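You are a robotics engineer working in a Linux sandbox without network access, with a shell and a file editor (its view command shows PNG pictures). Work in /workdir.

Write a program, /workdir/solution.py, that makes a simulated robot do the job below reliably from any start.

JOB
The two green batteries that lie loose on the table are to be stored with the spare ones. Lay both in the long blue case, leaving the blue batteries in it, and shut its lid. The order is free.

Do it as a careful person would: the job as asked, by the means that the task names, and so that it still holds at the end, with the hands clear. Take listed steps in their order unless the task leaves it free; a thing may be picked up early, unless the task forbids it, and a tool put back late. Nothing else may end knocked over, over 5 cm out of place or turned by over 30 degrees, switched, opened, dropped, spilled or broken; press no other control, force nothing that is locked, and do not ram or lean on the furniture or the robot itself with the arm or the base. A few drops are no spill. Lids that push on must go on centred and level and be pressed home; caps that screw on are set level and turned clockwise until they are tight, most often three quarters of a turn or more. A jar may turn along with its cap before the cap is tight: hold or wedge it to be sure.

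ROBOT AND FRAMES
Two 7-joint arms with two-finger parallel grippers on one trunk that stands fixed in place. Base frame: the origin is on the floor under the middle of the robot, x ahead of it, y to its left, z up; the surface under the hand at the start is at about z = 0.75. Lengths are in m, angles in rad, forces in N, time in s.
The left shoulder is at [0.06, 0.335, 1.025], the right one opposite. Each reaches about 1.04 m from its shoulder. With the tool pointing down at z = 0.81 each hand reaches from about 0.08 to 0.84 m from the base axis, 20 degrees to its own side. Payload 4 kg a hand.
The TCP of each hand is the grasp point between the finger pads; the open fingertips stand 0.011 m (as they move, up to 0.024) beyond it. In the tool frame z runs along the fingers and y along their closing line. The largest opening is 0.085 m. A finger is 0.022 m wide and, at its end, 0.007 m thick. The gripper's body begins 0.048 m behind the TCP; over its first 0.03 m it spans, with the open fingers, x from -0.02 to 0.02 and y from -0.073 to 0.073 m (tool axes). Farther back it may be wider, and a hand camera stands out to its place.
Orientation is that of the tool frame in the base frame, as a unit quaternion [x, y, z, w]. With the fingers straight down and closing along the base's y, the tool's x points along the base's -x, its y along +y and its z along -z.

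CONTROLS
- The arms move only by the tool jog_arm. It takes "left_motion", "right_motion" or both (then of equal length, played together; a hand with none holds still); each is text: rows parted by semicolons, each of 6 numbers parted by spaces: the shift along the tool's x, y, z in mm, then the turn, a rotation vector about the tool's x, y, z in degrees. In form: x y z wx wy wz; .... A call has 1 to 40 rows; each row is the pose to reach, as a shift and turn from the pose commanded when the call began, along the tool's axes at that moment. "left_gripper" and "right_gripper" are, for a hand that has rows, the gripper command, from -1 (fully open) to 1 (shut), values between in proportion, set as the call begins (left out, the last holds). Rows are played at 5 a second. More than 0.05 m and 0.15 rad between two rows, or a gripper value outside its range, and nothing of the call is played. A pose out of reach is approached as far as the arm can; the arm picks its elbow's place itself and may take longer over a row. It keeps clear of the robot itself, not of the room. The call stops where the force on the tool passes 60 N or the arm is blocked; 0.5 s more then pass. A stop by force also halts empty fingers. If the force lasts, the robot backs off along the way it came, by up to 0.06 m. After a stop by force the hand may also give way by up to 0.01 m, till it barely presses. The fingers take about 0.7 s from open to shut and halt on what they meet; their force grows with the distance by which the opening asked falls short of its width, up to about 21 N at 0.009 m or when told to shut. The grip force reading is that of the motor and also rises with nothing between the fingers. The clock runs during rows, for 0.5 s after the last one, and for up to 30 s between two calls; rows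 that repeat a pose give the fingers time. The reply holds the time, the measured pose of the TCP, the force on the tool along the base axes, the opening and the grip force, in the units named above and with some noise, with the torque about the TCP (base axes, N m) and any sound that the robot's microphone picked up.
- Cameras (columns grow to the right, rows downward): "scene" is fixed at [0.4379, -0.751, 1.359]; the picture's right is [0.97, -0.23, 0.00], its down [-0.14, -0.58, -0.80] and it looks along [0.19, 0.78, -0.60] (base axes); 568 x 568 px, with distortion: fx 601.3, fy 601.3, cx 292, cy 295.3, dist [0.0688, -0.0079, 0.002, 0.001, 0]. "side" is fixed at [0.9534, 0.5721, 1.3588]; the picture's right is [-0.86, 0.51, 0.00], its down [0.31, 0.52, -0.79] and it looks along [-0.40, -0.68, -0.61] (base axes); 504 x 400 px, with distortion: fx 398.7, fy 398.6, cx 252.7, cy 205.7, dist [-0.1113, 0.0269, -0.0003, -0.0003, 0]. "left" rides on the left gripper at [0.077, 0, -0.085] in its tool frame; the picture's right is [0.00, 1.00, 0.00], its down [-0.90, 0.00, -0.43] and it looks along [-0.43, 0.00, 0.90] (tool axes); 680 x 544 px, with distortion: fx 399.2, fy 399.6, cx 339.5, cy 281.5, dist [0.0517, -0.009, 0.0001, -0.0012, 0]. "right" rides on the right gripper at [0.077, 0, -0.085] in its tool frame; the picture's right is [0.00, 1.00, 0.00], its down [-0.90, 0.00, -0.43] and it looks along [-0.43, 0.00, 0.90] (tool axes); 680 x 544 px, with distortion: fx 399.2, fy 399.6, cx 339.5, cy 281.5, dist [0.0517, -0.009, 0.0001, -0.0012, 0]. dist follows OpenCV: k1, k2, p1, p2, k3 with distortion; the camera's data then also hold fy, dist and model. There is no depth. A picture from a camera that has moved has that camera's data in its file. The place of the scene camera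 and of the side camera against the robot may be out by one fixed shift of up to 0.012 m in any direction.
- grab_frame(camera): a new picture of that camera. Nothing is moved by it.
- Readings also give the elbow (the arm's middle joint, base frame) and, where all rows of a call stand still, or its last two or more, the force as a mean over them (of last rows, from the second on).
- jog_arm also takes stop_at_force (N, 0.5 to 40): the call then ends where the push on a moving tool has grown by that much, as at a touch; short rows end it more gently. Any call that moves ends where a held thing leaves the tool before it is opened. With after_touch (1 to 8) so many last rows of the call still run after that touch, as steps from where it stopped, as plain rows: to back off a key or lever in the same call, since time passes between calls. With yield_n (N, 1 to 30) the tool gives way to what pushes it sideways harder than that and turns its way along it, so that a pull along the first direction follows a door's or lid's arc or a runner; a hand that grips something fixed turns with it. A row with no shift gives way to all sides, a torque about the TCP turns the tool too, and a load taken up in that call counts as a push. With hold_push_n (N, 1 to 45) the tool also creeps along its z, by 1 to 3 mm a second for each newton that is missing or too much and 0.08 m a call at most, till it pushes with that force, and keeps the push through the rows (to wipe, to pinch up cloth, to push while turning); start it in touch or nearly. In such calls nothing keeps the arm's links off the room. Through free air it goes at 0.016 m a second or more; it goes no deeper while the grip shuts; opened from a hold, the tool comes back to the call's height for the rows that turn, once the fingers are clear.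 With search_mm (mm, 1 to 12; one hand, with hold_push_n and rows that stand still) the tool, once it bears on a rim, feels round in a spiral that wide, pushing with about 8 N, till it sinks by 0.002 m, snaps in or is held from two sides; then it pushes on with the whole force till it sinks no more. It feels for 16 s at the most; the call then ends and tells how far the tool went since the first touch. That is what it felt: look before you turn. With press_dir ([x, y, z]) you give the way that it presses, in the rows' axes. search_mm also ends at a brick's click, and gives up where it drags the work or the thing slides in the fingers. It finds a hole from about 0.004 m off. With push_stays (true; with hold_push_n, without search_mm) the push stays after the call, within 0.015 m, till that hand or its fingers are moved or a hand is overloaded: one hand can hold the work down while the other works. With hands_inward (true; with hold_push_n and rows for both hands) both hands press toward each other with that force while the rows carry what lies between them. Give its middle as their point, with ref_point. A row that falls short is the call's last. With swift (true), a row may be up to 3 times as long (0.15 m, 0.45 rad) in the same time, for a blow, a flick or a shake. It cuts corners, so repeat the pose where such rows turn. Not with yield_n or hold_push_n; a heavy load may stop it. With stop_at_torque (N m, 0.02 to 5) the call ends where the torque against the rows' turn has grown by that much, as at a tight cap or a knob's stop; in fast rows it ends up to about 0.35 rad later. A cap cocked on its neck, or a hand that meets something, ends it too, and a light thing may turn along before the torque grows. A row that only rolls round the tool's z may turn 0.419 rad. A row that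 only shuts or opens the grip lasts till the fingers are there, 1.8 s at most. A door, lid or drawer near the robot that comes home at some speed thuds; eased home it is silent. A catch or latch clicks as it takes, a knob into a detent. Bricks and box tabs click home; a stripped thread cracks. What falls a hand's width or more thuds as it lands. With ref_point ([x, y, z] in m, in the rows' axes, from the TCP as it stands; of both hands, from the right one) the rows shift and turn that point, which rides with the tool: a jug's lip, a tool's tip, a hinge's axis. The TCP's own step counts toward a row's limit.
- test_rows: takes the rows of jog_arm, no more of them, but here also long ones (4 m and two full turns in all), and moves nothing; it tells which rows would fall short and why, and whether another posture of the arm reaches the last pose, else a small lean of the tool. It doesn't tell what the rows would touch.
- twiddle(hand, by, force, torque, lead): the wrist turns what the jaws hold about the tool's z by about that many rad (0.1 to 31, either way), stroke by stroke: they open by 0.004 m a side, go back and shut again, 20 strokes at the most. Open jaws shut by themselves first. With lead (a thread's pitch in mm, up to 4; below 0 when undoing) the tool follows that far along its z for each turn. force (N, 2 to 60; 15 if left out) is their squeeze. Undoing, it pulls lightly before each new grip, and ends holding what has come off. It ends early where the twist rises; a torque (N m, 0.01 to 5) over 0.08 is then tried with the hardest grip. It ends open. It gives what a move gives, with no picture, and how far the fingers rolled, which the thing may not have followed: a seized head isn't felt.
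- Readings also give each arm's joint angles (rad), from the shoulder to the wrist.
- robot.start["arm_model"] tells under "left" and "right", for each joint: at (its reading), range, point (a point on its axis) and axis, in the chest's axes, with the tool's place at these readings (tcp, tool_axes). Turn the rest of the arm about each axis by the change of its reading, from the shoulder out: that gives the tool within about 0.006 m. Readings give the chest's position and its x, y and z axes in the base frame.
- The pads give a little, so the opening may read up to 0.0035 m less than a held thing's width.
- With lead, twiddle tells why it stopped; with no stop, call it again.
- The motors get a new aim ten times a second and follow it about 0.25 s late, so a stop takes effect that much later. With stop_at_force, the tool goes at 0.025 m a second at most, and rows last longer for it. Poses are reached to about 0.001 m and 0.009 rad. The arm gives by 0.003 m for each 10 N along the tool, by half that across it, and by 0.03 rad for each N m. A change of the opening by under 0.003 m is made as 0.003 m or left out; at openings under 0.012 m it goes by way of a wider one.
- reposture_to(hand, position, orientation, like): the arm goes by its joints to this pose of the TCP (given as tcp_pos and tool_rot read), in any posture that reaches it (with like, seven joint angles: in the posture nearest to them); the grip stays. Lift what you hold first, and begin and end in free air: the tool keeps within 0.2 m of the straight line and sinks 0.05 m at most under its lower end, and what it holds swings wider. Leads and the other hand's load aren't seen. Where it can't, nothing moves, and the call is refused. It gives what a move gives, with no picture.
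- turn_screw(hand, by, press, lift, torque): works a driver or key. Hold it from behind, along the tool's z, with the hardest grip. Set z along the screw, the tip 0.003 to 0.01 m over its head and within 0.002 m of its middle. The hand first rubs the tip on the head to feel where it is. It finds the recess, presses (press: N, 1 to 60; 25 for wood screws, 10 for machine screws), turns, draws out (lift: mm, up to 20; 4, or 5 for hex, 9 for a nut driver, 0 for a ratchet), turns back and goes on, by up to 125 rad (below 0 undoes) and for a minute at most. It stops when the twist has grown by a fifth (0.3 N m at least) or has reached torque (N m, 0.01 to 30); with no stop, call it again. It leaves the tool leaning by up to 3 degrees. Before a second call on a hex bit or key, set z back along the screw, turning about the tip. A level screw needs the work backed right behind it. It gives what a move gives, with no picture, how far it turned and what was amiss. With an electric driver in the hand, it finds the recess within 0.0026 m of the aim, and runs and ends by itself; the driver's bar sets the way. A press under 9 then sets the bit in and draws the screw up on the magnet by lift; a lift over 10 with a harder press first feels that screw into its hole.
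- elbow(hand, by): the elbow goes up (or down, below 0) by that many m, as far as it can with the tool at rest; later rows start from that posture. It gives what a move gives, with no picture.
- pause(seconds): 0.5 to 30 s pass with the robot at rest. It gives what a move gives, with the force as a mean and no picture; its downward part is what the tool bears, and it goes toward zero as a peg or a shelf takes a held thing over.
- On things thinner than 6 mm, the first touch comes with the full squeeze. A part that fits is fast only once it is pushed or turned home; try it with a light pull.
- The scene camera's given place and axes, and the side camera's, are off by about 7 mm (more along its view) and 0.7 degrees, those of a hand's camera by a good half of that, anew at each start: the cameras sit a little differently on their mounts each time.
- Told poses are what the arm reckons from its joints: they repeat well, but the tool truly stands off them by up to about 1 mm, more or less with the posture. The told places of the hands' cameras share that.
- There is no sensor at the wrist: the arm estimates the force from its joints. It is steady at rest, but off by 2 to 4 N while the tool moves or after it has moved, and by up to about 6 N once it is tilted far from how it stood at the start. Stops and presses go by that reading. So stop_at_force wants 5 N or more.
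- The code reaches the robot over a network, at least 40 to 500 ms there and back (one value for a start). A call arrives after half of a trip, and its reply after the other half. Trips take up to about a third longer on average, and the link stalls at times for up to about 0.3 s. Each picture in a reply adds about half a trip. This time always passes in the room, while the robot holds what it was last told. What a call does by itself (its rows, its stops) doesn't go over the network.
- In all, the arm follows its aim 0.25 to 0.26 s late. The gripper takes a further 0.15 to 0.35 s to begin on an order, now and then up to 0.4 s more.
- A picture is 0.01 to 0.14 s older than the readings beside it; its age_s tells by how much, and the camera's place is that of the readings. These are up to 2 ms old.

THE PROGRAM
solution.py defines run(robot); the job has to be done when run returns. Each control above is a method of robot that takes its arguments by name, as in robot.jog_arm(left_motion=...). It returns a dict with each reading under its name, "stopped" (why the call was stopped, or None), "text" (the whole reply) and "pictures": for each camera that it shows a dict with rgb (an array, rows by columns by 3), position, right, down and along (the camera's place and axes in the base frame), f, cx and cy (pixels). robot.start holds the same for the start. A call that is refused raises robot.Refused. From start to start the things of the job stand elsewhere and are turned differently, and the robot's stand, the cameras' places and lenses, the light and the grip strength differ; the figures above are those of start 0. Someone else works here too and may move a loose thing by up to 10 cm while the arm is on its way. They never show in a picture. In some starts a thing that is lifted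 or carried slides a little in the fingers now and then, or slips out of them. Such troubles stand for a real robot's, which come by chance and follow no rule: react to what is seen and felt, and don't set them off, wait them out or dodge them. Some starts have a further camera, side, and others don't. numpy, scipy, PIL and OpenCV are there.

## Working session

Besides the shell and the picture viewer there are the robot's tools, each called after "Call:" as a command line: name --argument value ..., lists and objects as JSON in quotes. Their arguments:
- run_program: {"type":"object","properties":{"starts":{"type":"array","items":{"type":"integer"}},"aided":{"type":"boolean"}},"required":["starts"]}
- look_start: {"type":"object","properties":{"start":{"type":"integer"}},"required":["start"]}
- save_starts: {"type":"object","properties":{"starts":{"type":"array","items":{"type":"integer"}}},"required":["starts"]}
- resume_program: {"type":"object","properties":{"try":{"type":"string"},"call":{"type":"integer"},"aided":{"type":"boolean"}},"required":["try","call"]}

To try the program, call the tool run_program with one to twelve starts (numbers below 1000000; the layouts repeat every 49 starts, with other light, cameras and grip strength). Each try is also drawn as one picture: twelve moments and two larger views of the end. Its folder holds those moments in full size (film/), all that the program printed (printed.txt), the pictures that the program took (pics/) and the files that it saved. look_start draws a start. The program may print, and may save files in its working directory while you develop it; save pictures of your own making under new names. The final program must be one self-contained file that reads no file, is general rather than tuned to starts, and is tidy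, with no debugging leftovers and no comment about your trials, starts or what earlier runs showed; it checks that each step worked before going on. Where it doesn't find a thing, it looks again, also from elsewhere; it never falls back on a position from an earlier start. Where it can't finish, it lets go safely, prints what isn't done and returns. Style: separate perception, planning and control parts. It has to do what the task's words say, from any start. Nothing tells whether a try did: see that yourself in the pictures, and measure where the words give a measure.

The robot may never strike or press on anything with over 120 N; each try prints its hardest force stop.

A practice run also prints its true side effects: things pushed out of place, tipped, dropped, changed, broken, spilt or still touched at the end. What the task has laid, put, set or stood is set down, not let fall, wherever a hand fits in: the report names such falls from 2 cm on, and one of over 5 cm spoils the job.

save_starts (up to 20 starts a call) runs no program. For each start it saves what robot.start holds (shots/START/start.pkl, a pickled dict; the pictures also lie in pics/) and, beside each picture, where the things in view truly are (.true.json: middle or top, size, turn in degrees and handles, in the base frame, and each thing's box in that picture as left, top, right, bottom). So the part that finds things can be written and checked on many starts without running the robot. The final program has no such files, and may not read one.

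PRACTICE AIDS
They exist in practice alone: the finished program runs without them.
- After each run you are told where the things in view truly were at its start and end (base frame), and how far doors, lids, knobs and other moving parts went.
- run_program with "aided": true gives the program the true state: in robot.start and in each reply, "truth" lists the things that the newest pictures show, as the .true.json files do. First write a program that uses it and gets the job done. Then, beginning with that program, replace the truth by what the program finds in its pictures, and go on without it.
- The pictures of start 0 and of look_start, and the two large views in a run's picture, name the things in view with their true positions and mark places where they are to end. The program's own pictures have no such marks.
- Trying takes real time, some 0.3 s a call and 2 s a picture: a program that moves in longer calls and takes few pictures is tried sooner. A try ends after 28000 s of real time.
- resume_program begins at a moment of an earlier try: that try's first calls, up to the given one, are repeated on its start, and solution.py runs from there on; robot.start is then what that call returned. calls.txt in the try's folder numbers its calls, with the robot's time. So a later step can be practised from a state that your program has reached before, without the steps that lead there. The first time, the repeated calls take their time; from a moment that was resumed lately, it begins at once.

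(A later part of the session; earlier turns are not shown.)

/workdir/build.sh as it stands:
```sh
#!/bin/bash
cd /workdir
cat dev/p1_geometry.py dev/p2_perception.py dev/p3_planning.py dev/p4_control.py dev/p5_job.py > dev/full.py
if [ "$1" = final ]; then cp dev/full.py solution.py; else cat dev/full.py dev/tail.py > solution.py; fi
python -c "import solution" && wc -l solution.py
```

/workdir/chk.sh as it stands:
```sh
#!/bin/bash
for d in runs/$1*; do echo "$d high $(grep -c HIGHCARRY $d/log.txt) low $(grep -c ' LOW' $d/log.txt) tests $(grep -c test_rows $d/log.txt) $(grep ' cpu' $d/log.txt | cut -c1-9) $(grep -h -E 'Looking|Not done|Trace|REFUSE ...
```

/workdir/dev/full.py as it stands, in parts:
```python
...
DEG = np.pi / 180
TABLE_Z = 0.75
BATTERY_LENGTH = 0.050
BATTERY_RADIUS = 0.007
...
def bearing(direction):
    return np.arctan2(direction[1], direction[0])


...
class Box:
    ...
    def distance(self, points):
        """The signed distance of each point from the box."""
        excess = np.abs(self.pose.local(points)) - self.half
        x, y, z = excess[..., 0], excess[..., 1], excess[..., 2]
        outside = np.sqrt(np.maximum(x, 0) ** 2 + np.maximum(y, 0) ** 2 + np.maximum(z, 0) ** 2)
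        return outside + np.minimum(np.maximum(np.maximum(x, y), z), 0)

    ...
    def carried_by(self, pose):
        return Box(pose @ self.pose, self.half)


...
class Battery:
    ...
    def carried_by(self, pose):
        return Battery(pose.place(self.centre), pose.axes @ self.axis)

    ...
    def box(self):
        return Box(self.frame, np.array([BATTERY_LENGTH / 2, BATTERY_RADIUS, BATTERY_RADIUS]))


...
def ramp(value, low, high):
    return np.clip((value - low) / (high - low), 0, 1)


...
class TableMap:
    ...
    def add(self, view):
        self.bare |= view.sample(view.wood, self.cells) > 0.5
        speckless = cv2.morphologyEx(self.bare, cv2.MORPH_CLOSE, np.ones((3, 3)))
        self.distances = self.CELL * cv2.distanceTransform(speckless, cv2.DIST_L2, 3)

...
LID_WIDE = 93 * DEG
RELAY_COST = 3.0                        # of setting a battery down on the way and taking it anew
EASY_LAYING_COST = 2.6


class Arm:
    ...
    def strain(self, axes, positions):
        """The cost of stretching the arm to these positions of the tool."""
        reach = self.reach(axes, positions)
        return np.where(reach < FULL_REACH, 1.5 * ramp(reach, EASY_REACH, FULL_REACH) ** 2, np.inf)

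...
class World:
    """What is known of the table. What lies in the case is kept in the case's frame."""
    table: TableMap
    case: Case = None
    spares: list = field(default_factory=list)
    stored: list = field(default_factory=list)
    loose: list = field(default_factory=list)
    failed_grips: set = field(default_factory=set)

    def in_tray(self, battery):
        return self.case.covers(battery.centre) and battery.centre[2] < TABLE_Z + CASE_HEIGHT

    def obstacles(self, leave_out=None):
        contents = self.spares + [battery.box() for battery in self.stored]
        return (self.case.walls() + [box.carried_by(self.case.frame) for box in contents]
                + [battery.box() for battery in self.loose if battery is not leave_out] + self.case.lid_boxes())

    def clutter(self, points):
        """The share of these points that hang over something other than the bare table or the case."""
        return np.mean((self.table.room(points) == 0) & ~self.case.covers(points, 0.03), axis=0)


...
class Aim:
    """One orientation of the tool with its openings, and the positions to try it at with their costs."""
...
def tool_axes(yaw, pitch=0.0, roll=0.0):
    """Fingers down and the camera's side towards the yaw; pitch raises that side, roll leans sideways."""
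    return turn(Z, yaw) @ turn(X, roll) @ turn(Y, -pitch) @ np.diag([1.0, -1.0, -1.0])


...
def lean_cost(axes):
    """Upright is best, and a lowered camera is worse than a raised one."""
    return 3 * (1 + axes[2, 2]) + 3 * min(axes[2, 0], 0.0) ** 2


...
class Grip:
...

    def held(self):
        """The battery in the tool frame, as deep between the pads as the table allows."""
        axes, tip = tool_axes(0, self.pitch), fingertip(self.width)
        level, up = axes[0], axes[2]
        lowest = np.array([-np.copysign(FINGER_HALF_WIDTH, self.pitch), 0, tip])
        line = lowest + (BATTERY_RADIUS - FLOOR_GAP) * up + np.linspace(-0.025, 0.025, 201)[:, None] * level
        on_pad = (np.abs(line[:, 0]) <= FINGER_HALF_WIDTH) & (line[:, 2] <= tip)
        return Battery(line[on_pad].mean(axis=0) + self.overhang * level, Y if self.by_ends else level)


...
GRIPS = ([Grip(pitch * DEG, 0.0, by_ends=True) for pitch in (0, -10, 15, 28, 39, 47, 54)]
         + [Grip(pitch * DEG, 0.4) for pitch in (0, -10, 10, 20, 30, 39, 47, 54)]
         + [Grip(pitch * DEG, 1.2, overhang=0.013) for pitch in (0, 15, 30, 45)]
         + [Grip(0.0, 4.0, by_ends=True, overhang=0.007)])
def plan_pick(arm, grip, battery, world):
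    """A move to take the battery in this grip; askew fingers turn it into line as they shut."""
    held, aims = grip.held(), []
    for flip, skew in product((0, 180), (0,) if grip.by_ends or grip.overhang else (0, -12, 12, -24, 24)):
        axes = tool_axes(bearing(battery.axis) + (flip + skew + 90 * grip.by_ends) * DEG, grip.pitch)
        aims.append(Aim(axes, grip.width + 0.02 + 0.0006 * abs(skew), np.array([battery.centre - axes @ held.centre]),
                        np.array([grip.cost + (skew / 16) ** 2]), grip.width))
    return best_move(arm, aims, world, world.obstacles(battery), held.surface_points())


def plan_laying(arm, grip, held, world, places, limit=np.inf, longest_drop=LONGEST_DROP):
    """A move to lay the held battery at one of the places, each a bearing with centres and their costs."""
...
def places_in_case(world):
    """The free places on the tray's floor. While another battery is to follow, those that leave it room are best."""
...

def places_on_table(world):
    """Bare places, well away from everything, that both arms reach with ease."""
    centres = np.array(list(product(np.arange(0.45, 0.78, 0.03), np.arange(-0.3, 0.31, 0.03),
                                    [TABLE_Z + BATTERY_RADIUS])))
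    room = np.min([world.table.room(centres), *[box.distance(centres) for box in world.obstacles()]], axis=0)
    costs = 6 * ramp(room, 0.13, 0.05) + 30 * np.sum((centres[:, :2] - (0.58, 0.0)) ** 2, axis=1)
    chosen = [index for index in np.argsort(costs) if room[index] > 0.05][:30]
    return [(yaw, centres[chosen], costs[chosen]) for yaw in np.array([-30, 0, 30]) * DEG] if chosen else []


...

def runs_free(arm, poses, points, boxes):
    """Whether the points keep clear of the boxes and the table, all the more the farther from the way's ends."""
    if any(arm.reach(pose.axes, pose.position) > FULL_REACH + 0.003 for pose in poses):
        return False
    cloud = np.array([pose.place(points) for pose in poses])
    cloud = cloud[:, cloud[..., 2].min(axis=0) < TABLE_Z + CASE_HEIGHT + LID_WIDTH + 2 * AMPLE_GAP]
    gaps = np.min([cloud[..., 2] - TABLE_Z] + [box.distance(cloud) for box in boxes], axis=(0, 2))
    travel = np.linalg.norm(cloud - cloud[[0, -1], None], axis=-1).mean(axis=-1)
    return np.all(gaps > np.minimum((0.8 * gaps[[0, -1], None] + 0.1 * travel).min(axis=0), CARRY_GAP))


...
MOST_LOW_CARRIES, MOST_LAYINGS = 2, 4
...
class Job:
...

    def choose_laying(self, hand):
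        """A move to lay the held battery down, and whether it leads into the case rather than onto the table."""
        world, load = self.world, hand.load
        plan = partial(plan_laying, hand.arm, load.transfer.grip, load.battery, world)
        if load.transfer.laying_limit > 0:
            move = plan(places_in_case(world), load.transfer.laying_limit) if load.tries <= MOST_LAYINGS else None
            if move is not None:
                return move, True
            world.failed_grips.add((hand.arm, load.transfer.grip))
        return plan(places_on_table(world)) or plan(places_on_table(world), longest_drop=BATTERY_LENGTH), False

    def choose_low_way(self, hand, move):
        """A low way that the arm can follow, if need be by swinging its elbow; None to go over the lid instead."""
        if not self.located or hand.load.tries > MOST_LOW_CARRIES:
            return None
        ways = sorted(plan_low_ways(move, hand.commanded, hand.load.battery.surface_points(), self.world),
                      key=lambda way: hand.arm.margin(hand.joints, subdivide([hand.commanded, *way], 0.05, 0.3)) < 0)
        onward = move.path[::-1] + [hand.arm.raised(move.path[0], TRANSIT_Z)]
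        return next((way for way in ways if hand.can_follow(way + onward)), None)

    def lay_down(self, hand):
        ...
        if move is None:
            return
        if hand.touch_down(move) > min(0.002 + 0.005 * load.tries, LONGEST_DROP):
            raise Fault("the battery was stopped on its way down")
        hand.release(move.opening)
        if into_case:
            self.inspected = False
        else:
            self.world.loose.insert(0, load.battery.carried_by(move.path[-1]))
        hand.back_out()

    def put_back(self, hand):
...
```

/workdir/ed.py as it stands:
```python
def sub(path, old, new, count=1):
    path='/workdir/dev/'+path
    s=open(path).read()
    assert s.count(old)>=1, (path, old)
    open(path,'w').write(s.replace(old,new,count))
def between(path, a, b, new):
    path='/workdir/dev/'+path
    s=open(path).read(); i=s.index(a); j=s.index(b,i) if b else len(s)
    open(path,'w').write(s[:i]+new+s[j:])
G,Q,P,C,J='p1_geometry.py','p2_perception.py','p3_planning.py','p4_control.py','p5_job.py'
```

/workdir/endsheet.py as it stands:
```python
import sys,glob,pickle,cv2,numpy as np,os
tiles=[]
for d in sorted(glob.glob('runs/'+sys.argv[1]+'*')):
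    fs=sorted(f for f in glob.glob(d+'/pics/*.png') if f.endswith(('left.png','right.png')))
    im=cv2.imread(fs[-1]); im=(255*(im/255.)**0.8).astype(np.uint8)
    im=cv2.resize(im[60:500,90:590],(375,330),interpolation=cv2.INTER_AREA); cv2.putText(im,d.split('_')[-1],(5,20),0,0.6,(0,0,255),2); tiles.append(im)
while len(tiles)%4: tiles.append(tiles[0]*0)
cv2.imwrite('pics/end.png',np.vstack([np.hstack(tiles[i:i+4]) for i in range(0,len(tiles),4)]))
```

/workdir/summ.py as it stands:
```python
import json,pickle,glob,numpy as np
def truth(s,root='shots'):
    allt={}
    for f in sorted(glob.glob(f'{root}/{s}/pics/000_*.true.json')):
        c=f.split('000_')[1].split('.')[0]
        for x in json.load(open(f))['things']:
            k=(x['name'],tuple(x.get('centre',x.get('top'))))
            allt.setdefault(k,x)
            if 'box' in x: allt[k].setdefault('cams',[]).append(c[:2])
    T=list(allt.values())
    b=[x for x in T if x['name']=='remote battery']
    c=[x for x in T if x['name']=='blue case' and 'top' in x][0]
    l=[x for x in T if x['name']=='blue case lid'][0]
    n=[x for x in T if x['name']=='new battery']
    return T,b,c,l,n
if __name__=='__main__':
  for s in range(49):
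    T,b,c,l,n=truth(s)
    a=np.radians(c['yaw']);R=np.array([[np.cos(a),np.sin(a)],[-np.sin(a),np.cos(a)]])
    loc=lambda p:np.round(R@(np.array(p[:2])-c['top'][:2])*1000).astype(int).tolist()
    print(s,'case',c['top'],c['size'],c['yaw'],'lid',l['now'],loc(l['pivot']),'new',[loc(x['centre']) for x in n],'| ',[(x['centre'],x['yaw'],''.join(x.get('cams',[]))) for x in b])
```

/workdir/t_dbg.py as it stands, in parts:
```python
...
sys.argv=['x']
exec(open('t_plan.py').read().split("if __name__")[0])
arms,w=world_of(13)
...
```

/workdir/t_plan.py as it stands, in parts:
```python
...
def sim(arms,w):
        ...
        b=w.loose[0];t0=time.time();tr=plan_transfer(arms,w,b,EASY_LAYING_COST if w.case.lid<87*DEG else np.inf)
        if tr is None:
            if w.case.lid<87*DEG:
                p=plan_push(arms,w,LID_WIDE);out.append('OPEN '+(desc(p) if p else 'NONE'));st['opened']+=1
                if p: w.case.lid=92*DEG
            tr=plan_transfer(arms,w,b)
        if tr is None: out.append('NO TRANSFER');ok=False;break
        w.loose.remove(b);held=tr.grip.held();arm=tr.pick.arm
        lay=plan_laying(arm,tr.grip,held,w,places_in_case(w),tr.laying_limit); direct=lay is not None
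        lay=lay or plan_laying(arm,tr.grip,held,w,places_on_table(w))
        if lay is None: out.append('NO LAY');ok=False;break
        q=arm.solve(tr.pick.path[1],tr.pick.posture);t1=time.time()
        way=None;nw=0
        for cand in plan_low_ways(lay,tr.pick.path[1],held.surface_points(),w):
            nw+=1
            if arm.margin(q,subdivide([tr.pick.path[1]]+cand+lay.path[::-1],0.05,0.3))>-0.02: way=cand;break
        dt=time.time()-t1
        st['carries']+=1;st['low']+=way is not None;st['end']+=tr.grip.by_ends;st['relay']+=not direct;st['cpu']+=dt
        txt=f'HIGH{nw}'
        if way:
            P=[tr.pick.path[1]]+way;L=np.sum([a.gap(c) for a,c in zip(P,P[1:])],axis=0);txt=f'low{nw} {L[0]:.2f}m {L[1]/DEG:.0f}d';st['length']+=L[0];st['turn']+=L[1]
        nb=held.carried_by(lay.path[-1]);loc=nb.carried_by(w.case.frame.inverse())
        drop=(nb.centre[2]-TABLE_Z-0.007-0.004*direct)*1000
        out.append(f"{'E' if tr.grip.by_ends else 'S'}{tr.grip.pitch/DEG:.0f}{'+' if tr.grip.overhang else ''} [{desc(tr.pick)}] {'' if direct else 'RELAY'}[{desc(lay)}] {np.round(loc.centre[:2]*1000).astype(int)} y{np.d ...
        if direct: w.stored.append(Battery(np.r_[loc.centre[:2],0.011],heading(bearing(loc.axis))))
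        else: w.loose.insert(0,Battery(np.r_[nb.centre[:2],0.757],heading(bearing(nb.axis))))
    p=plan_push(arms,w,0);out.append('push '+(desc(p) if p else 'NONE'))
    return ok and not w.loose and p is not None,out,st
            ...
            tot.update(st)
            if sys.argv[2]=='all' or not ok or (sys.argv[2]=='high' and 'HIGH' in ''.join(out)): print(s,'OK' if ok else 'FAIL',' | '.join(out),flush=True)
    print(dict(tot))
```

```bash
cd /workdir && cp -r dev dev_v3 && python - <<'EOF'
from ed import *
sub(P,'''RELAY_COST = 3.0                        # of setting a battery down on the way and taking it anew
''','''RELAY_COST = 3.0                        # of setting a battery down on the way and taking it anew
MOST_RELAYS = 3
''')
sub(P,'''    failed_grips: set = field(default_factory=set)
''','''    failed_grips: set = field(default_factory=set)
    relays: int = 0
''')
sub(P,'''    def held(self):
''','''    def orientations(self, yaw):
        """The two orientations of the tool for this grip on a battery that lies at this bearing."""
        return [tool_axes(yaw + (flip + 90 * self.by_ends) * DEG, self.pitch) for flip in (0, 180)]

    def held(self):
''')
sub(P,'''    for flip, skew in product((0, 180), (0,) if grip.by_ends or grip.overhang else (0, -12, 12, -24, 24)):
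        axes = tool_axes(bearing(battery.axis) + (flip + skew + 90 * grip.by_ends) * DEG, grip.pitch)
        aims.append(Aim(axes, grip.width + 0.02 + 0.0006 * abs(skew), np.array([battery.centre - axes @ held.centre]),
                        np.array([grip.cost + (skew / 16) ** 2]), grip.width))
''','''    for skew in (0,) if grip.by_ends or grip.overhang else (0, -12, 12, -24, 24):
        aims += [Aim(axes, grip.width + 0.02 + 0.0006 * abs(skew), np.array([battery.centre - axes @ held.centre]),
                     np.array([grip.cost + (skew / 16) ** 2]), grip.width)
                 for axes in grip.orientations(bearing(battery.axis) + skew * DEG)]
''')
between(P,'def places_on_table(world):','def runs_free(','''def places_on_table(world, takers):
    """Bare places, well away from everything, that each of the takers, an arm with a grip, reaches with ease."""
    centres = np.array(list(product(np.arange(0.45, 0.78, 0.03), np.arange(-0.3, 0.31, 0.03),
                                    [TABLE_Z + BATTERY_RADIUS])))
    room = np.min([world.table.room(centres), *[box.distance(centres) for box in world.obstacles()]], axis=0)
    centres, room, places = centres[room > 0.05], room[room > 0.05], []
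    for yaw in np.arange(6) * 30 * DEG:
        costs = 6 * ramp(room, 0.13, 0.05) + 30 * np.sum((centres[:, :2] - (0.58, 0.0)) ** 2, axis=1)
        for arm, grip in takers:
            costs += np.minimum(*[np.minimum(arm.strain(axes, centres), 8.0) for axes in grip.orientations(yaw)])
        chosen = np.argsort(costs)[:20]
        places.append((yaw, centres[chosen], costs[chosen]))
    return places


@dataclass
class Transfer:
    """How a battery is taken up, and the cost of laying it in the case beyond which it is better taken anew.

    With a successor, an arm and a grip, the battery is only brought to where that can take it."""
    grip: Grip
    pick: Move
    laying_limit: float = np.inf
    successor: tuple = None


def plan_transfer(arms, world, battery, laying_limit=np.inf):
    """The best arm and grip for taking this battery up and laying it in the case, or None."""
    places = places_in_case(world)
    picks = {(arm, grip): plan_pick(arm, grip, battery, world) for grip, arm in product(GRIPS, arms)}
    ranked = sorted(picks, key=lambda key: picks[key].cost if picks[key] else np.inf)
    easiest = picks[ranked[0]]
    if easiest is None:
        return None
    best, limit = None, np.inf
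    relay_cost = easiest.cost + RELAY_COST if world.relays < MOST_RELAYS else np.inf
    for arm, grip in (key for key in ranked if key not in world.failed_grips):
        pick, relayed = picks[arm, grip], relay_cost + grip.cost + lean_cost(tool_axes(0, grip.pitch))
        direct = pick is not None and pick.cost <= relayed
        cost = pick.cost if direct else relayed
        laying = cost < limit and plan_laying(arm, grip, grip.held(), world, places, min(limit - cost, laying_limit))
        if laying:
            best = (Transfer(grip, pick, laying_limit=laying.cost + RELAY_COST) if direct
                    else Transfer(ranked[0][1], easiest, successor=(arm, grip)))
            limit = cost + laying.cost
    return best


''')
between(J,'    def choose_laying(self, hand):','    def choose_low_way(','''    def choose_laying(self, hand):
        """A move to lay the held battery down, and whether it leads into the case rather than onto the table."""
        world, load, transfer = self.world, hand.load, hand.load.transfer
        plan = partial(plan_laying, hand.arm, transfer.grip, load.battery, world)
        if transfer.successor is None:
            move = plan(places_in_case(world), transfer.laying_limit) if load.tries <= MOST_LAYINGS else None
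            if move is not None:
                return move, True
            world.failed_grips.add((hand.arm, transfer.grip))
        anyone = [(each.arm, GRIPS[0]) for each in self.hands.values()]
        places = places_on_table(world, anyone if transfer.successor is None else [transfer.successor])
        return plan(places) or plan(places, longest_drop=BATTERY_LENGTH), False

''')
sub(J,'''        else:
            self.world.loose.insert(0, load.battery.carried_by(move.path[-1]))
''','''        else:
            self.world.relays += 1
            self.world.loose.insert(0, load.battery.carried_by(move.path[-1]))
''')
s=open('t_plan.py').read()
s=s.replace("lay=plan_laying(arm,tr.grip,held,w,places_in_case(w),tr.laying_limit); direct","lay=None if tr.successor else plan_laying(arm,tr.grip,held,w,places_in_case(w),tr.laying_limit); direct")
s=s.replace("places_on_table(w))","places_on_table(w,[tr.successor] if tr.successor else [(a,GRIPS[0]) for a in arms]))")
s=s.replace("else: w.loose.insert(0,","else: w.relays+=1;w.loose.insert(0,")
s=s.replace("(sys.argv[2]=='high' and 'HIGH' in ''.join(out))","(sys.argv[2]=='high' and ('HIGH' in ''.join(out) or 'RELAY' in ''.join(out)))")
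open('t_plan.py','w').write(s)
EOF
./build.sh && awk 'length>120' dev/full.py; nproc; time python t_plan.py "[62,13]" all
```

```text
1722 solution.py
2
62 OK E39 [l c0.9 t39] [l c1.0 t0] [ 44 -20] y180 d1 HIGH4 0.2s | E39 [r c0.7 t39] RELAY[r c1.1 t10] [-220 -122] y163 d0 low1 0.15m 55d 0.1s | E28 [l c0.4 t28] [l c2.0 t10] [20  4] y15 d0 low1 0.27m 63d 0.1s | push l c0.0 t0
13 OK E54 [l c2.1 t54] [l c1.2 t0] [ 32 -20] y180 d1 low2 0.34m 222d 0.2s | E39 [l c0.9 t39] [l c1.8 t10] [20  4] y15 d0 low1 0.25m 69d 0.1s | push l c0.0 t0
{'carries': 5, 'low': 4, 'end': 5, 'relay': 1, 'opened': 0, 'cpu': 0.6601810455322266, 'length': np.float64(1.0179035049745142), 'turn': np.float64(7.151542407272917)}
real	0m12.919s
user	0m15.972s
sys	0m0.188s
```

```bash
cd /workdir && (time python t_plan.py "range(98)" high) > plan_all.txt 2>&1 & sleep 1; echo started
```

```text
started
```

Call:
run_program --starts '[49052,49013,49069,49072,49005,49006,49007,49008,49009,49010,49011,49012]'

```text
start 49052: the program ran to its end; ended at 174 s after 98 calls; force stops 0; side effects: none; picture: runs/020_start49052/film.png
truly, at the start (base frame, m): remote battery middle [0.93, 0.025, 0.757], turned 74.0 degrees; blue case top [0.627, -0.094, 0.754], turned 88.0 degrees; remote battery middle [0.617, 0.083, 0.757], turned -6.0 degrees; blue case lid middle [0.591, -0.093, 0.809], turned to 79.9 degrees (shut 0.0, open 95.0); new battery middle [0.612, -0.152, 0.761], turned -88.0 degrees; new battery middle [0.629, -0.158, 0.761], turned 87.0 degrees; blue case middle [0.627, -0.094, 0.76], turned 88.0 degrees; new battery middle [0.645, -0.161, 0.761], turned 90.0 degrees
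truly, at the end (base frame, m): remote battery middle [0.618, -0.065, 0.761], turned 104.0 degrees; blue case top [0.627, -0.094, 0.754], turned 88.0 degrees; remote battery middle [0.64, -0.051, 0.761], turned -92.0 degrees; blue case lid middle [0.628, -0.094, 0.775], turned to -0.0 degrees (shut 0.0, open 95.0)
truly, parts that move: blue case lid turns from 0 (shut) to 95 (open) degrees: 79.9 at the start, -0 to 91.2 on the way, -0 at the end; pink case lid turns from 0 (shut) to 95 (open) degrees: -0 at the start, -0 to -0 on the way, -0 at the end
Done: both green batteries lie in the case and its lid is shut.

start 49013: the program ran to its end; ended at 145 s after 80 calls; force stops 0; side effects: none; picture: runs/020_start49013/film.png
truly, at the start (base frame, m): remote battery middle [0.873, -0.134, 0.757], turned 85.0 degrees; blue case top [0.651, 0.122, 0.754], turned 77.0 degrees; remote battery middle [0.917, 0.164, 0.757], turned 62.0 degrees; blue case lid middle [0.616, 0.13, 0.809], turned to 79.9 degrees (shut 0.0, open 95.0); blue case middle [0.651, 0.122, 0.76], turned 77.0 degrees; new battery middle [0.626, 0.068, 0.761], turned -99.0 degrees; new battery middle [0.641, 0.059, 0.761], turned 76.0 degrees; new battery middle [0.656, 0.053, 0.761], turned 79.0 degrees
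truly, at the end (base frame, m): remote battery middle [0.68, 0.151, 0.761], turned -102.0 degrees; blue case top [0.651, 0.122, 0.754], turned 77.0 degrees; remote battery middle [0.65, 0.142, 0.761], turned 92.0 degrees; blue case lid middle [0.652, 0.122, 0.775], turned to -0.0 degrees (shut 0.0, open 95.0)
truly, parts that move: blue case lid turns from 0 (shut) to 95 (open) degrees: 79.9 at the start, -0 to 79.9 on the way, -0 at the end; pink case lid turns from 0 (shut) to 95 (open) degrees: -0 at the start, -0 to -0 on the way, -0 at the end; tester cradle spring slides from 0 (shut) to 6 (open) mm: -0 at the start, -0 to -0 on the way, -0 at the end; test button slides from 0 (shut) to 3 (open) mm: -0 at the start, -0 to -0 on the way, -0 at the end; tester needle turns from -50 (shut) to 50 (open) degrees: -50 at the start, -50 to -50 on the way, -50 at the end; clear case lid turns from 0 (shut) to 95 (open) degrees: -0 at the start, -0 to -0 on the way, -0 at the end
Done: both green batteries lie in the case and its lid is shut.

start 49069: the program ran to its end; ended at 250 s after 111 calls; force stops 0; side effects: none; picture: runs/020_start49069/film.png
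truly, at the start (base frame, m): remote battery middle [0.738, -0.37, 0.757], turned 84.0 degrees; blue case top [0.823, 0.013, 0.754], turned -27.0 degrees; remote battery middle [0.874, 0.129, 0.757], turned -179.0 degrees; blue case lid middle [0.839, 0.045, 0.809], turned to 79.9 degrees (shut 0.0, open 95.0); new battery middle [0.755, 0.025, 0.761], turned -25.0 degrees; new battery middle [0.764, 0.038, 0.761], turned -28.0 degrees; new battery middle [0.777, 0.051, 0.761], turned 157.0 degrees; blue case middle [0.823, 0.013, 0.76], turned -27.0 degrees
truly, at the end (base frame, m): remote battery middle [0.863, -0.006, 0.761], turned 34.0 degrees; blue case top [0.823, 0.012, 0.754], turned -27.0 degrees; remote battery middle [0.827, 0.01, 0.761], turned 48.0 degrees; blue case lid middle [0.823, 0.012, 0.775], turned to -0.0 degrees (shut 0.0, open 95.0)
truly, parts that move: blue case lid turns from 0 (shut) to 95 (open) degrees: 79.9 at the start, -0 to 79.9 on the way, -0 at the end; pink case lid turns from 0 (shut) to 95 (open) degrees: -0 at the start, -0 to -0 on the way, -0 at the end; tester cradle spring slides from 0 (shut) to 6 (open) mm: -0 at the start, -0 to -0 on the way, -0 at the end; test button slides from 0 (shut) to 3 (open) mm: -0 at the start, -0 to -0 on the way, -0 at the end
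Done: both green batteries lie in the case and its lid is shut.

start 49072: the program ran to its end; ended at 205 s after 108 calls; force stops 0; side effects: none; picture: runs/020_start49072/film.png
truly, at the start (base frame, m): remote battery middle [0.685, -0.133, 0.757], turned -154.0 degrees; blue case top [0.776, 0.056, 0.754], turned 20.0 degrees; remote battery middle [0.719, 0.337, 0.757], turned 178.0 degrees; blue case lid middle [0.764, 0.09, 0.809], turned to 79.9 degrees (shut 0.0, open 95.0); new battery middle [0.721, 0.014, 0.761], turned 22.0 degrees; new battery middle [0.717, 0.03, 0.761], turned 19.0 degrees; new battery middle [0.717, 0.048, 0.761], turned -156.0 degrees; blue case middle [0.776, 0.056, 0.76], turned 20.0 degrees
truly, at the end (base frame, m): remote battery middle [0.786, 0.06, 0.761], turned -99.0 degrees; blue case top [0.776, 0.056, 0.754], turned 20.0 degrees; remote battery middle [0.842, 0.074, 0.761], turned 81.0 degrees; blue case lid middle [0.777, 0.055, 0.775], turned to -0.0 degrees (shut 0.0, open 95.0)
truly, parts that move: blue case lid turns from 0 (shut) to 95 (open) degrees: 79.9 at the start, -0 to 79.9 on the way, -0 at the end; pink case lid turns from 0 (shut) to 95 (open) degrees: -0 at the start, -0 to -0 on the way, -0 at the end; tester cradle spring slides from 0 (shut) to 6 (open) mm: -0 at the start, -0 to -0 on the way, -0 at the end; reverse button slides from 0 (shut) to 2 (open) mm: -0 at the start, -0 to -0 on the way, -0 at the end; forward button slides from 0 (shut) to 2 (open) mm: -0 at the start, -0 to -0 on the way, -0 at the end
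Done: both green batteries lie in the case and its lid is shut.

start 49005: the program ran to its end; ended at 204 s after 109 calls; force stops 0; side effects: none; picture: runs/020_start49005/film.png
truly, at the start (base frame, m): remote battery middle [0.692, -0.19, 0.757], turned 68.0 degrees; blue case top [0.698, 0.029, 0.754], turned -119.0 degrees; remote battery middle [0.799, 0.409, 0.757], turned 7.0 degrees; blue case lid middle [0.73, 0.012, 0.809], turned to 79.9 degrees (shut 0.0, open 95.0); new battery middle [0.712, 0.097, 0.761], turned -117.0 degrees; new battery middle [0.725, 0.087, 0.761], turned -120.0 degrees; blue case middle [0.698, 0.029, 0.76], turned -119.0 degrees; new battery middle [0.737, 0.074, 0.761], turned 65.0 degrees
truly, at the end (base frame, m): remote battery middle [0.672, -0.002, 0.761], turned 61.0 degrees; blue case top [0.698, 0.029, 0.754], turned -119.0 degrees; remote battery middle [0.716, 0.02, 0.761], turned -105.0 degrees; blue case lid middle [0.697, 0.029, 0.775], turned to -0.0 degrees (shut 0.0, open 95.0)
truly, parts that move: blue case lid turns from 0 (shut) to 95 (open) degrees: 79.9 at the start, -0 to 90.3 on the way, -0 at the end; pink case lid turns from 0 (shut) to 95 (open) degrees: -0 at the start, -0 to -0 on the way, -0 at the end; reverse button slides from 0 (shut) to 2 (open) mm: -0 at the start, -0 to -0 on the way, -0 at the end; forward button slides from 0 (shut) to 2 (open) mm: -0 at the start, -0 to -0 on the way, -0 at the end
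Looking again, as no hand can bring that battery into the case.
Done: both green batteries lie in the case and its lid is shut.

start 49006: the program ran to its end; ended at 183 s after 85 calls; force stops 0; side effects: none; picture: runs/020_start49006/film.png
truly, at the start (base frame, m): remote battery middle [0.834, -0.149, 0.757], turned -27.0 degrees; blue case top [0.685, 0.009, 0.754], turned 164.0 degrees; remote battery middle [0.768, 0.254, 0.757], turned -65.0 degrees; blue case lid middle [0.675, -0.026, 0.809], turned to 79.9 degrees (shut 0.0, open 95.0); blue case middle [0.685, 0.009, 0.76], turned 164.0 degrees; new battery middle [0.737, -0.02, 0.761], turned -12.0 degrees; new battery middle [0.748, -0.005, 0.761], turned 163.0 degrees
truly, at the end (base frame, m): remote battery middle [0.648, 0.04, 0.761], turned 164.0 degrees; blue case top [0.685, 0.009, 0.754], turned 164.0 degrees; remote battery middle [0.653, 0.005, 0.761], turned 164.0 degrees; blue case lid middle [0.685, 0.01, 0.775], turned to -0.0 degrees (shut 0.0, open 95.0)
truly, parts that move: blue case lid turns from 0 (shut) to 95 (open) degrees: 79.9 at the start, -0 to 79.9 on the way, -0 at the end; pink case lid turns from 0 (shut) to 95 (open) degrees: -0 at the start, -0 to -0 on the way, -0 at the end; test button slides from 0 (shut) to 3 (open) mm: -0 at the start, -0 to -0 on the way, -0 at the end; reverse button slides from 0 (shut) to 2 (open) mm: -0 at the start, -0 to -0 on the way, -0 at the end; forward button slides from 0 (shut) to 2 (open) mm: -0 at the start, -0 to -0 on the way, -0 at the end
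Done: both green batteries lie in the case and its lid is shut.

start 49007: the program ran to its end; ended at 179 s after 104 calls; force stops 0; side effects: none; picture: runs/020_start49007/film.png
truly, at the start (base frame, m): remote battery middle [0.963, -0.149, 0.757], turned 164.0 degrees; blue case top [0.806, 0.152, 0.754], turned -116.0 degrees; remote battery middle [0.695, 0.228, 0.757], turned 61.0 degrees; blue case lid middle [0.838, 0.136, 0.809], turned to 79.9 degrees (shut 0.0, open 95.0); new battery middle [0.817, 0.22, 0.761], turned -114.0 degrees; remote control middle [0.812, 0.54, 0.763], turned -86.0 degrees; new battery middle [0.83, 0.211, 0.761], turned -117.0 degrees; reverse button middle [0.847, 0.533, 0.777], slid to -0.0 (shut 0.0, open 0.002); forward button middle [0.846, 0.55, 0.777], slid to -0.0 (shut 0.0, open 0.002); blue case middle [0.806, 0.152, 0.76], turned -116.0 degrees; new battery middle [0.843, 0.198, 0.761], turned 68.0 degrees
truly, at the end (base frame, m): remote battery middle [0.806, 0.113, 0.761], turned -115.0 degrees; blue case top [0.806, 0.152, 0.754], turned -116.0 degrees; remote battery middle [0.78, 0.125, 0.761], turned 65.0 degrees; blue case lid middle [0.805, 0.152, 0.775], turned to -0.0 degrees (shut 0.0, open 95.0)
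truly, parts that move: blue case lid turns from 0 (shut) to 95 (open) degrees: 79.9 at the start, -0 to 79.9 on the way, -0 at the end; reverse button slides from 0 (shut) to 2 (open) mm: -0 at the start, -0 to -0 on the way, -0 at the end; forward button slides from 0 (shut) to 2 (open) mm: -0 at the start, -0 to -0 on the way, -0 at the end; pink case lid turns from 0 (shut) to 95 (open) degrees: -0 at the start, -0 to -0 on the way, -0 at the end; tester cradle spring slides from 0 (shut) to 6 (open) mm: -0 at the start, -0 to -0 on the way, -0 at the end; test button slides from 0 (shut) to 3 (open) mm: -0 at the start, -0 to -0 on the way, -0 at the end; tester needle turns from -50 (shut) to 50 (open) degrees: -50 at the start, -50 to -50 on the way, -50 at the end
Done: both green batteries lie in the case and its lid is shut.

start 49008: the program ran to its end; ended at 209 s after 103 calls; force stops 0; side effects: none; picture: runs/020_start49008/film.png
truly, at the start (base frame, m): remote battery middle [0.867, -0.182, 0.757], turned 125.0 degrees; blue case top [0.585, 0.159, 0.754], turned -154.0 degrees; remote battery middle [0.657, 0.263, 0.757], turned 3.0 degrees; blue case lid middle [0.601, 0.127, 0.809], turned to 79.9 degrees (shut 0.0, open 95.0); new battery middle [0.635, 0.206, 0.761], turned -152.0 degrees; blue case middle [0.585, 0.159, 0.76], turned -154.0 degrees; new battery middle [0.64, 0.191, 0.761], turned -155.0 degrees; new battery middle [0.643, 0.173, 0.761], turned 30.0 degrees; yellow duster middle [0.673, -0.742, 0.751], its own corners [[0.563, -0.649, 0.751], [0.578, -0.846, 0.752], [0.776, -0.832, 0.752], [0.761, -0.635, 0.752]], 100% lying open
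truly, at the end (base frame, m): remote battery middle [0.563, 0.134, 0.761], turned -153.0 degrees; blue case top [0.585, 0.159, 0.754], turned -154.0 degrees; remote battery middle [0.551, 0.157, 0.761], turned 27.0 degrees; blue case lid middle [0.585, 0.16, 0.775], turned to -0.0 degrees (shut 0.0, open 95.0)
truly, parts that move: blue case lid turns from 0 (shut) to 95 (open) degrees: 79.9 at the start, -0 to 79.9 on the way, -0 at the end; pink case lid turns from 0 (shut) to 95 (open) degrees: -0 at the start, -0 to -0 on the way, -0 at the end; tester cradle spring slides from 0 (shut) to 6 (open) mm: -0 at the start, -0 to -0 on the way, -0 at the end; test button slides from 0 (shut) to 3 (open) mm: -0 at the start, -0 to -0 on the way, -0 at the end; clear case lid turns from 0 (shut) to 95 (open) degrees: -0 at the start, -0 to -0 on the way, -0 at the end
Done: both green batteries lie in the case and its lid is shut.

start 49009: the program ran to its end; ended at 176 s after 101 calls; force stops 0; side effects: none; picture: runs/020_start49009/film.png
truly, at the start (base frame, m): remote battery middle [0.813, -0.077, 0.757], turned -179.0 degrees; blue case top [0.563, 0.19, 0.754], turned 80.0 degrees; remote battery middle [0.776, 0.209, 0.757], turned -164.0 degrees; blue case lid middle [0.528, 0.196, 0.809], turned to 79.9 degrees (shut 0.0, open 95.0); blue case middle [0.563, 0.19, 0.76], turned 80.0 degrees; new battery middle [0.54, 0.135, 0.761], turned -96.0 degrees; new battery middle [0.556, 0.126, 0.761], turned 79.0 degrees; new battery middle [0.571, 0.121, 0.761], turned 82.0 degrees; yellow duster middle [0.673, -0.692, 0.751], its own corners [[0.563, -0.599, 0.751], [0.578, -0.796, 0.752], [0.776, -0.782, 0.752], [0.761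, -0.585, 0.752]], 100% lying open
truly, at the end (base frame, m): remote battery middle [0.567, 0.189, 0.761], turned -55.0 degrees; blue case top [0.564, 0.19, 0.754], turned 80.0 degrees; remote battery middle [0.58, 0.231, 0.761], turned -100.0 degrees; blue case lid middle [0.564, 0.19, 0.775], turned to -0.0 degrees (shut 0.0, open 95.0)
truly, parts that move: blue case lid turns from 0 (shut) to 95 (open) degrees: 79.9 at the start, -0 to 91.2 on the way, -0 at the end; pink case lid turns from 0 (shut) to 95 (open) degrees: -0 at the start, -0 to -0 on the way, -0 at the end; tester cradle spring slides from 0 (shut) to 6 (open) mm: -0 at the start, -0 to -0 on the way, -0 at the end; test button slides from 0 (shut) to 3 (open) mm: -0 at the start, -0 to -0 on the way, -0 at the end
Done: both green batteries lie in the case and its lid is shut.

start 49010: the program ran to its end; ended at 157 s after 92 calls; force stops 0; side effects: none; picture: runs/020_start49010/film.png
truly, at the start (base frame, m): remote battery middle [0.752, 0.004, 0.757], turned -65.0 degrees; blue case top [0.651, 0.041, 0.754], turned 70.0 degrees; remote battery middle [0.77, 0.155, 0.757], turned -18.0 degrees; blue case lid middle [0.617, 0.054, 0.809], turned to 79.9 degrees (shut 0.0, open 95.0); new battery middle [0.619, -0.009, 0.761], turned -106.0 degrees; new battery middle [0.633, -0.021, 0.761], turned 69.0 degrees; new battery middle [0.647, -0.028, 0.761], turned 72.0 degrees; blue case middle [0.651, 0.041, 0.76], turned 70.0 degrees
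truly, at the end (base frame, m): remote battery middle [0.679, 0.077, 0.761], turned 70.0 degrees; blue case top [0.651, 0.041, 0.754], turned 70.0 degrees; remote battery middle [0.642, 0.033, 0.761], turned -19.0 degrees; blue case lid middle [0.652, 0.04, 0.775], turned to -0.0 degrees (shut 0.0, open 95.0)
truly, parts that move: blue case lid turns from 0 (shut) to 95 (open) degrees: 79.9 at the start, -0 to 92.7 on the way, -0 at the end; pink case lid turns from 0 (shut) to 95 (open) degrees: -0 at the start, -0 to -0 on the way, -0 at the end
Done: both green batteries lie in the case and its lid is shut.

start 49011: the program ran to its end; ended at 159 s after 89 calls; force stops 0; side effects: none; picture: runs/020_start49011/film.png
truly, at the start (base frame, m): remote battery middle [0.635, -0.331, 0.757], turned -73.0 degrees; blue case top [0.761, -0.162, 0.754], turned 130.0 degrees; remote battery middle [0.786, 0.214, 0.757], turned -128.0 degrees; blue case lid middle [0.733, -0.185, 0.809], turned to 79.9 degrees (shut 0.0, open 95.0)
truly, at the end (base frame, m): remote battery middle [0.728, -0.118, 0.761], turned 39.0 degrees; blue case top [0.762, -0.162, 0.754], turned 129.0 degrees; remote battery middle [0.759, -0.157, 0.761], turned 53.0 degrees; blue case lid middle [0.763, -0.161, 0.775], turned to -0.0 degrees (shut 0.0, open 95.0)
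truly, parts that move: blue case lid turns from 0 (shut) to 95 (open) degrees: 79.9 at the start, -0 to 79.9 on the way, -0 at the end; pink case lid turns from 0 (shut) to 95 (open) degrees: -0 at the start, -0 to -0 on the way, -0 at the end; test button slides from 0 (shut) to 3 (open) mm: -0 at the start, -0 to -0 on the way, -0 at the end; reverse button slides from 0 (shut) to 2 (open) mm: -0 at the start, -0 to -0 on the way, -0 at the end; forward button slides from 0 (shut) to 2 (open) mm: -0 at the start, -0 to -0 on the way, -0 at the end
Done: both green batteries lie in the case and its lid is shut.

start 49012: the program ran to its end; ended at 209 s after 84 calls; force stops 0; side effects: none; picture: runs/020_start49012/film.png
truly, at the start (base frame, m): remote battery middle [0.744, -0.197, 0.757], turned -39.0 degrees; blue case top [0.588, 0.099, 0.754], turned -106.0 degrees; remote battery middle [0.747, 0.183, 0.757], turned 41.0 degrees; blue case lid middle [0.623, 0.089, 0.809], turned to 79.9 degrees (shut 0.0, open 95.0); new battery middle [0.587, 0.168, 0.761], turned -104.0 degrees; new battery middle [0.601, 0.162, 0.761], turned -107.0 degrees; new battery middle [0.616, 0.151, 0.761], turned 78.0 degrees; blue case middle [0.588, 0.099, 0.76], turned -106.0 degrees
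truly, at the end (base frame, m): remote battery middle [0.562, 0.066, 0.761], turned -105.0 degrees; blue case top [0.588, 0.099, 0.754], turned -106.0 degrees; remote battery middle [0.587, 0.056, 0.761], turned 75.0 degrees; blue case lid middle [0.587, 0.099, 0.775], turned to -0.0 degrees (shut 0.0, open 95.0)
truly, parts that move: blue case lid turns from 0 (shut) to 95 (open) degrees: 79.9 at the start, -0 to 79.9 on the way, -0 at the end; pink case lid turns from 0 (shut) to 95 (open) degrees: -0 at the start, -0 to -0 on the way, -0 at the end
Done: both green batteries lie in the case and its lid is shut.
```

```bash
cd /workdir && ./chk.sh 020; grep -v '^  #' runs/020_start49005/log.txt | cut -c1-220; python endsheet.py 020
```

```text
runs/020_start49005 high 0 low 2 tests 2  cpu 10.5 Looking again, as no hand can bring that battery into the case.|
runs/020_start49006 high 0 low 2 tests 2  cpu 10.7 
runs/020_start49007 high 0 low 3 tests 3  cpu 11.6 
runs/020_start49008 high 0 low 3 tests 3  cpu 27.0 
runs/020_start49009 high 0 low 2 tests 2  cpu 20.4 
runs/020_start49010 high 0 low 2 tests 2  cpu 20.4 
runs/020_start49011 high 0 low 3 tests 3  cpu 12.2 
runs/020_start49012 high 0 low 2 tests 2  cpu 10.5 
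runs/020_start49013 high 0 low 2 tests 2  cpu 8.98 
runs/020_start49052 high 0 low 2 tests 2  cpu 18.9 
runs/020_start49069 high 0 low 3 tests 3  cpu 14.3 
runs/020_start49072 high 0 low 3 tests 3  cpu 17.8 
 find_case: 0.6975 0.0297 y241.4 lid 80.0 (0.7s)
 find_batteries: ['[0.8115 0.4352 0.757 ] y7 m1.00', '[ 0.7005 -0.176   0.757 ] y73 m1.00'] (0.1s)
 find_batteries: ['[ 0.6896 -0.1883  0.757 ] y68 m1.00'] (0.1s)
 find_batteries: [] (0.0s)
 find_batteries: ['[0.7988 0.4137 0.757 ] y6 m1.00', '[ 0.6902 -0.1923  0.757 ] y67 m0.92', '[ 0.9937 -0.5847  0.757 ] y-70 m0.66'] (0.2s)
STEP stored 0 loose ['[ 0.6896 -0.1883  0.757 ] y68', '[0.7988 0.4137 0.757 ] y6', '[ 0.9937 -0.5847  0.757 ] y-70'] inspected False carrier None
 note_case 0.7000 0.0272 y241.4 lid 79.0 m1.00
 find_batteries: ['[ 0.6941 -0.1912  0.757 ] y67 m0.95'] (0.1s)
STEP stored 0 loose ['[ 0.6941 -0.1912  0.757 ] y67', '[0.7988 0.4137 0.757 ] y6', '[ 0.9937 -0.5847  0.757 ] y-70'] inspected True carrier None
 watch 0.011 usual 0.006
 plan_transfer: pitch 0 ends True over 0.0 limit 4.0 right cost 0.0 goal [ 0.6941 -0.1912  0.7723] tilt 0 reach 0.652 (0.8s)
 home_in right cost 0.0 goal [ 0.6941 -0.1912  0.7723] tilt 0 reach 0.652 
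 find_batteries: ['[ 0.6918 -0.1888  0.757 ] y67 m1.00'] (0.0s)
 find_batteries: ['[ 0.6917 -0.189   0.757 ] y68 m1.00'] (0.1s)
STEP stored 0 loose ['[ 0.9937 -0.5847  0.757 ] y-70', '[0.7988 0.4137 0.757 ] y6'] inspected True carrier right
 find_held: [ 0.2  0.  15.3] [0. 1. 0.] world [ 0.691  -0.1888  0.7851] y68 (0.0s)
 watch 0.005 usual 0.006
 home_in right cost 1.0 goal [ 0.6682 -0.001   0.7773] tilt 10 reach 0.666 LOW
 find_held: [ 1.7  0.  13.8] [0. 1. 0.] world [ 0.6684 -0.0022  0.7912] y61 (0.0s)
 note_case 0.6985 0.0284 y241.4 lid 79.0 m0.97
STEP stored 0 loose ['[ 0.9937 -0.5847  0.757 ] y-70', '[0.7988 0.4137 0.757 ] y6'] inspected False carrier None
 note_case 0.6997 0.0279 y241.4 lid 79.0 m1.00
 find_batteries: ['[ 0.6729 -0.0011  0.761 ] y62 m1.00'] (0.1s)
STEP stored 1 loose ['[ 0.9937 -0.5847  0.757 ] y-70', '[0.7988 0.4137 0.757 ] y6'] inspected True carrier None
 watch 0.010 usual 0.006
 plan_transfer: None (0.1s)
 plan_push: right cost 0.4 goal [0.6878 0.0347 0.8488] tilt 24 reach 0.631 (0.1s)
 home_in right cost 0.4 goal [0.6878 0.0347 0.8488] tilt 24 reach 0.631 
 note_case 0.6992 0.0274 y241.5 lid 79.0 m0.99
 note_case 0.6992 0.0277 y241.5 lid 79.0 m0.99
STEP stored 1 loose ['[ 0.9937 -0.5847  0.757 ] y-70', '[0.7988 0.4137 0.757 ] y6'] inspected False carrier None
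 note_case 0.6997 0.0277 y241.4 lid 89.7 m1.00
 find_batteries: ['[ 0.6732 -0.0013  0.761 ] y62 m1.00'] (0.1s)
STEP stored 1 loose ['[ 0.9937 -0.5847  0.757 ] y-70', '[0.7988 0.4137 0.757 ] y6'] inspected True carrier None
 watch 0.007 usual 0.006
 plan_transfer: None (0.1s)
Looking again, as no hand can bring that battery into the case.
STEP stored 1 loose ['[0.7988 0.4137 0.757 ] y6'] inspected False carrier None
 note_case 0.6997 0.0277 y241.4 lid 89.5 m1.00
 find_batteries: ['[ 0.6728 -0.0013  0.761 ] y62 m1.00'] (0.1s)
STEP stored 1 loose ['[0.7988 0.4137 0.757 ] y6'] inspected True carrier None
 watch 0.008 usual 0.006
 plan_transfer: pitch 15 ends False over 0.013 limit 5.4 left cost 1.3 goal [0.7804 0.4116 0.7777] tilt 15 reach 0.647 (2.7s)
 home_in left cost 1.3 goal [0.7804 0.4116 0.7777] tilt 15 reach 0.647 
 find_batteries: ['[0.8002 0.41   0.757 ] y7 m1.00'] (0.0s)
 find_batteries: ['[0.7997 0.4095 0.757 ] y7 m1.00'] (0.1s)
STEP stored 1 loose [] inspected True carrier left
 find_held: [12.5  0.  24.8] [0.96 0.   0.27] world [0.7999 0.4097 0.7851] y8 (0.0s)
 watch 0.008 usual 0.006
 home_in left cost 2.4 goal [0.6985 0.0381 0.7859] tilt 30 reach 0.547 LOW
 find_held: [12.5  0.  26.5] [0.96 0.   0.27] world [0.7061 0.0199 0.7923] y-103 (0.0s)
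 note_case 0.6977 0.0287 y241.4 lid 89.5 m0.99
STEP stored 1 loose [] inspected False carrier None
 note_case 0.7000 0.0279 y241.4 lid 89.5 m1.00
 find_batteries: ['[0.7167 0.0193 0.761 ] y-105 m1.00', '[ 0.6728 -0.0014  0.761 ] y62 m1.00'] (0.1s)
STEP stored 2 loose [] inspected True carrier None
 plan_push: right cost 0.5 goal [ 0.7636 -0.0066  0.8579] tilt 24 reach 0.660 (0.1s)
 home_in right cost 0.5 goal [ 0.7636 -0.0066  0.8579] tilt 24 reach 0.660 
 note_case 0.7000 0.0277 y241.5 lid 89.5 m0.98
 note_case 0.6995 0.0267 y241.5 lid 89.5 m0.98
STEP stored 2 loose [] inspected False carrier None
 note_case 0.6995 0.0282 y241.2 lid -0.7 m0.98
STEP stored 2 loose [] inspected True carrier None
Done: both green batteries lie in the case and its lid is shut.
 cpu 10.515824114
```

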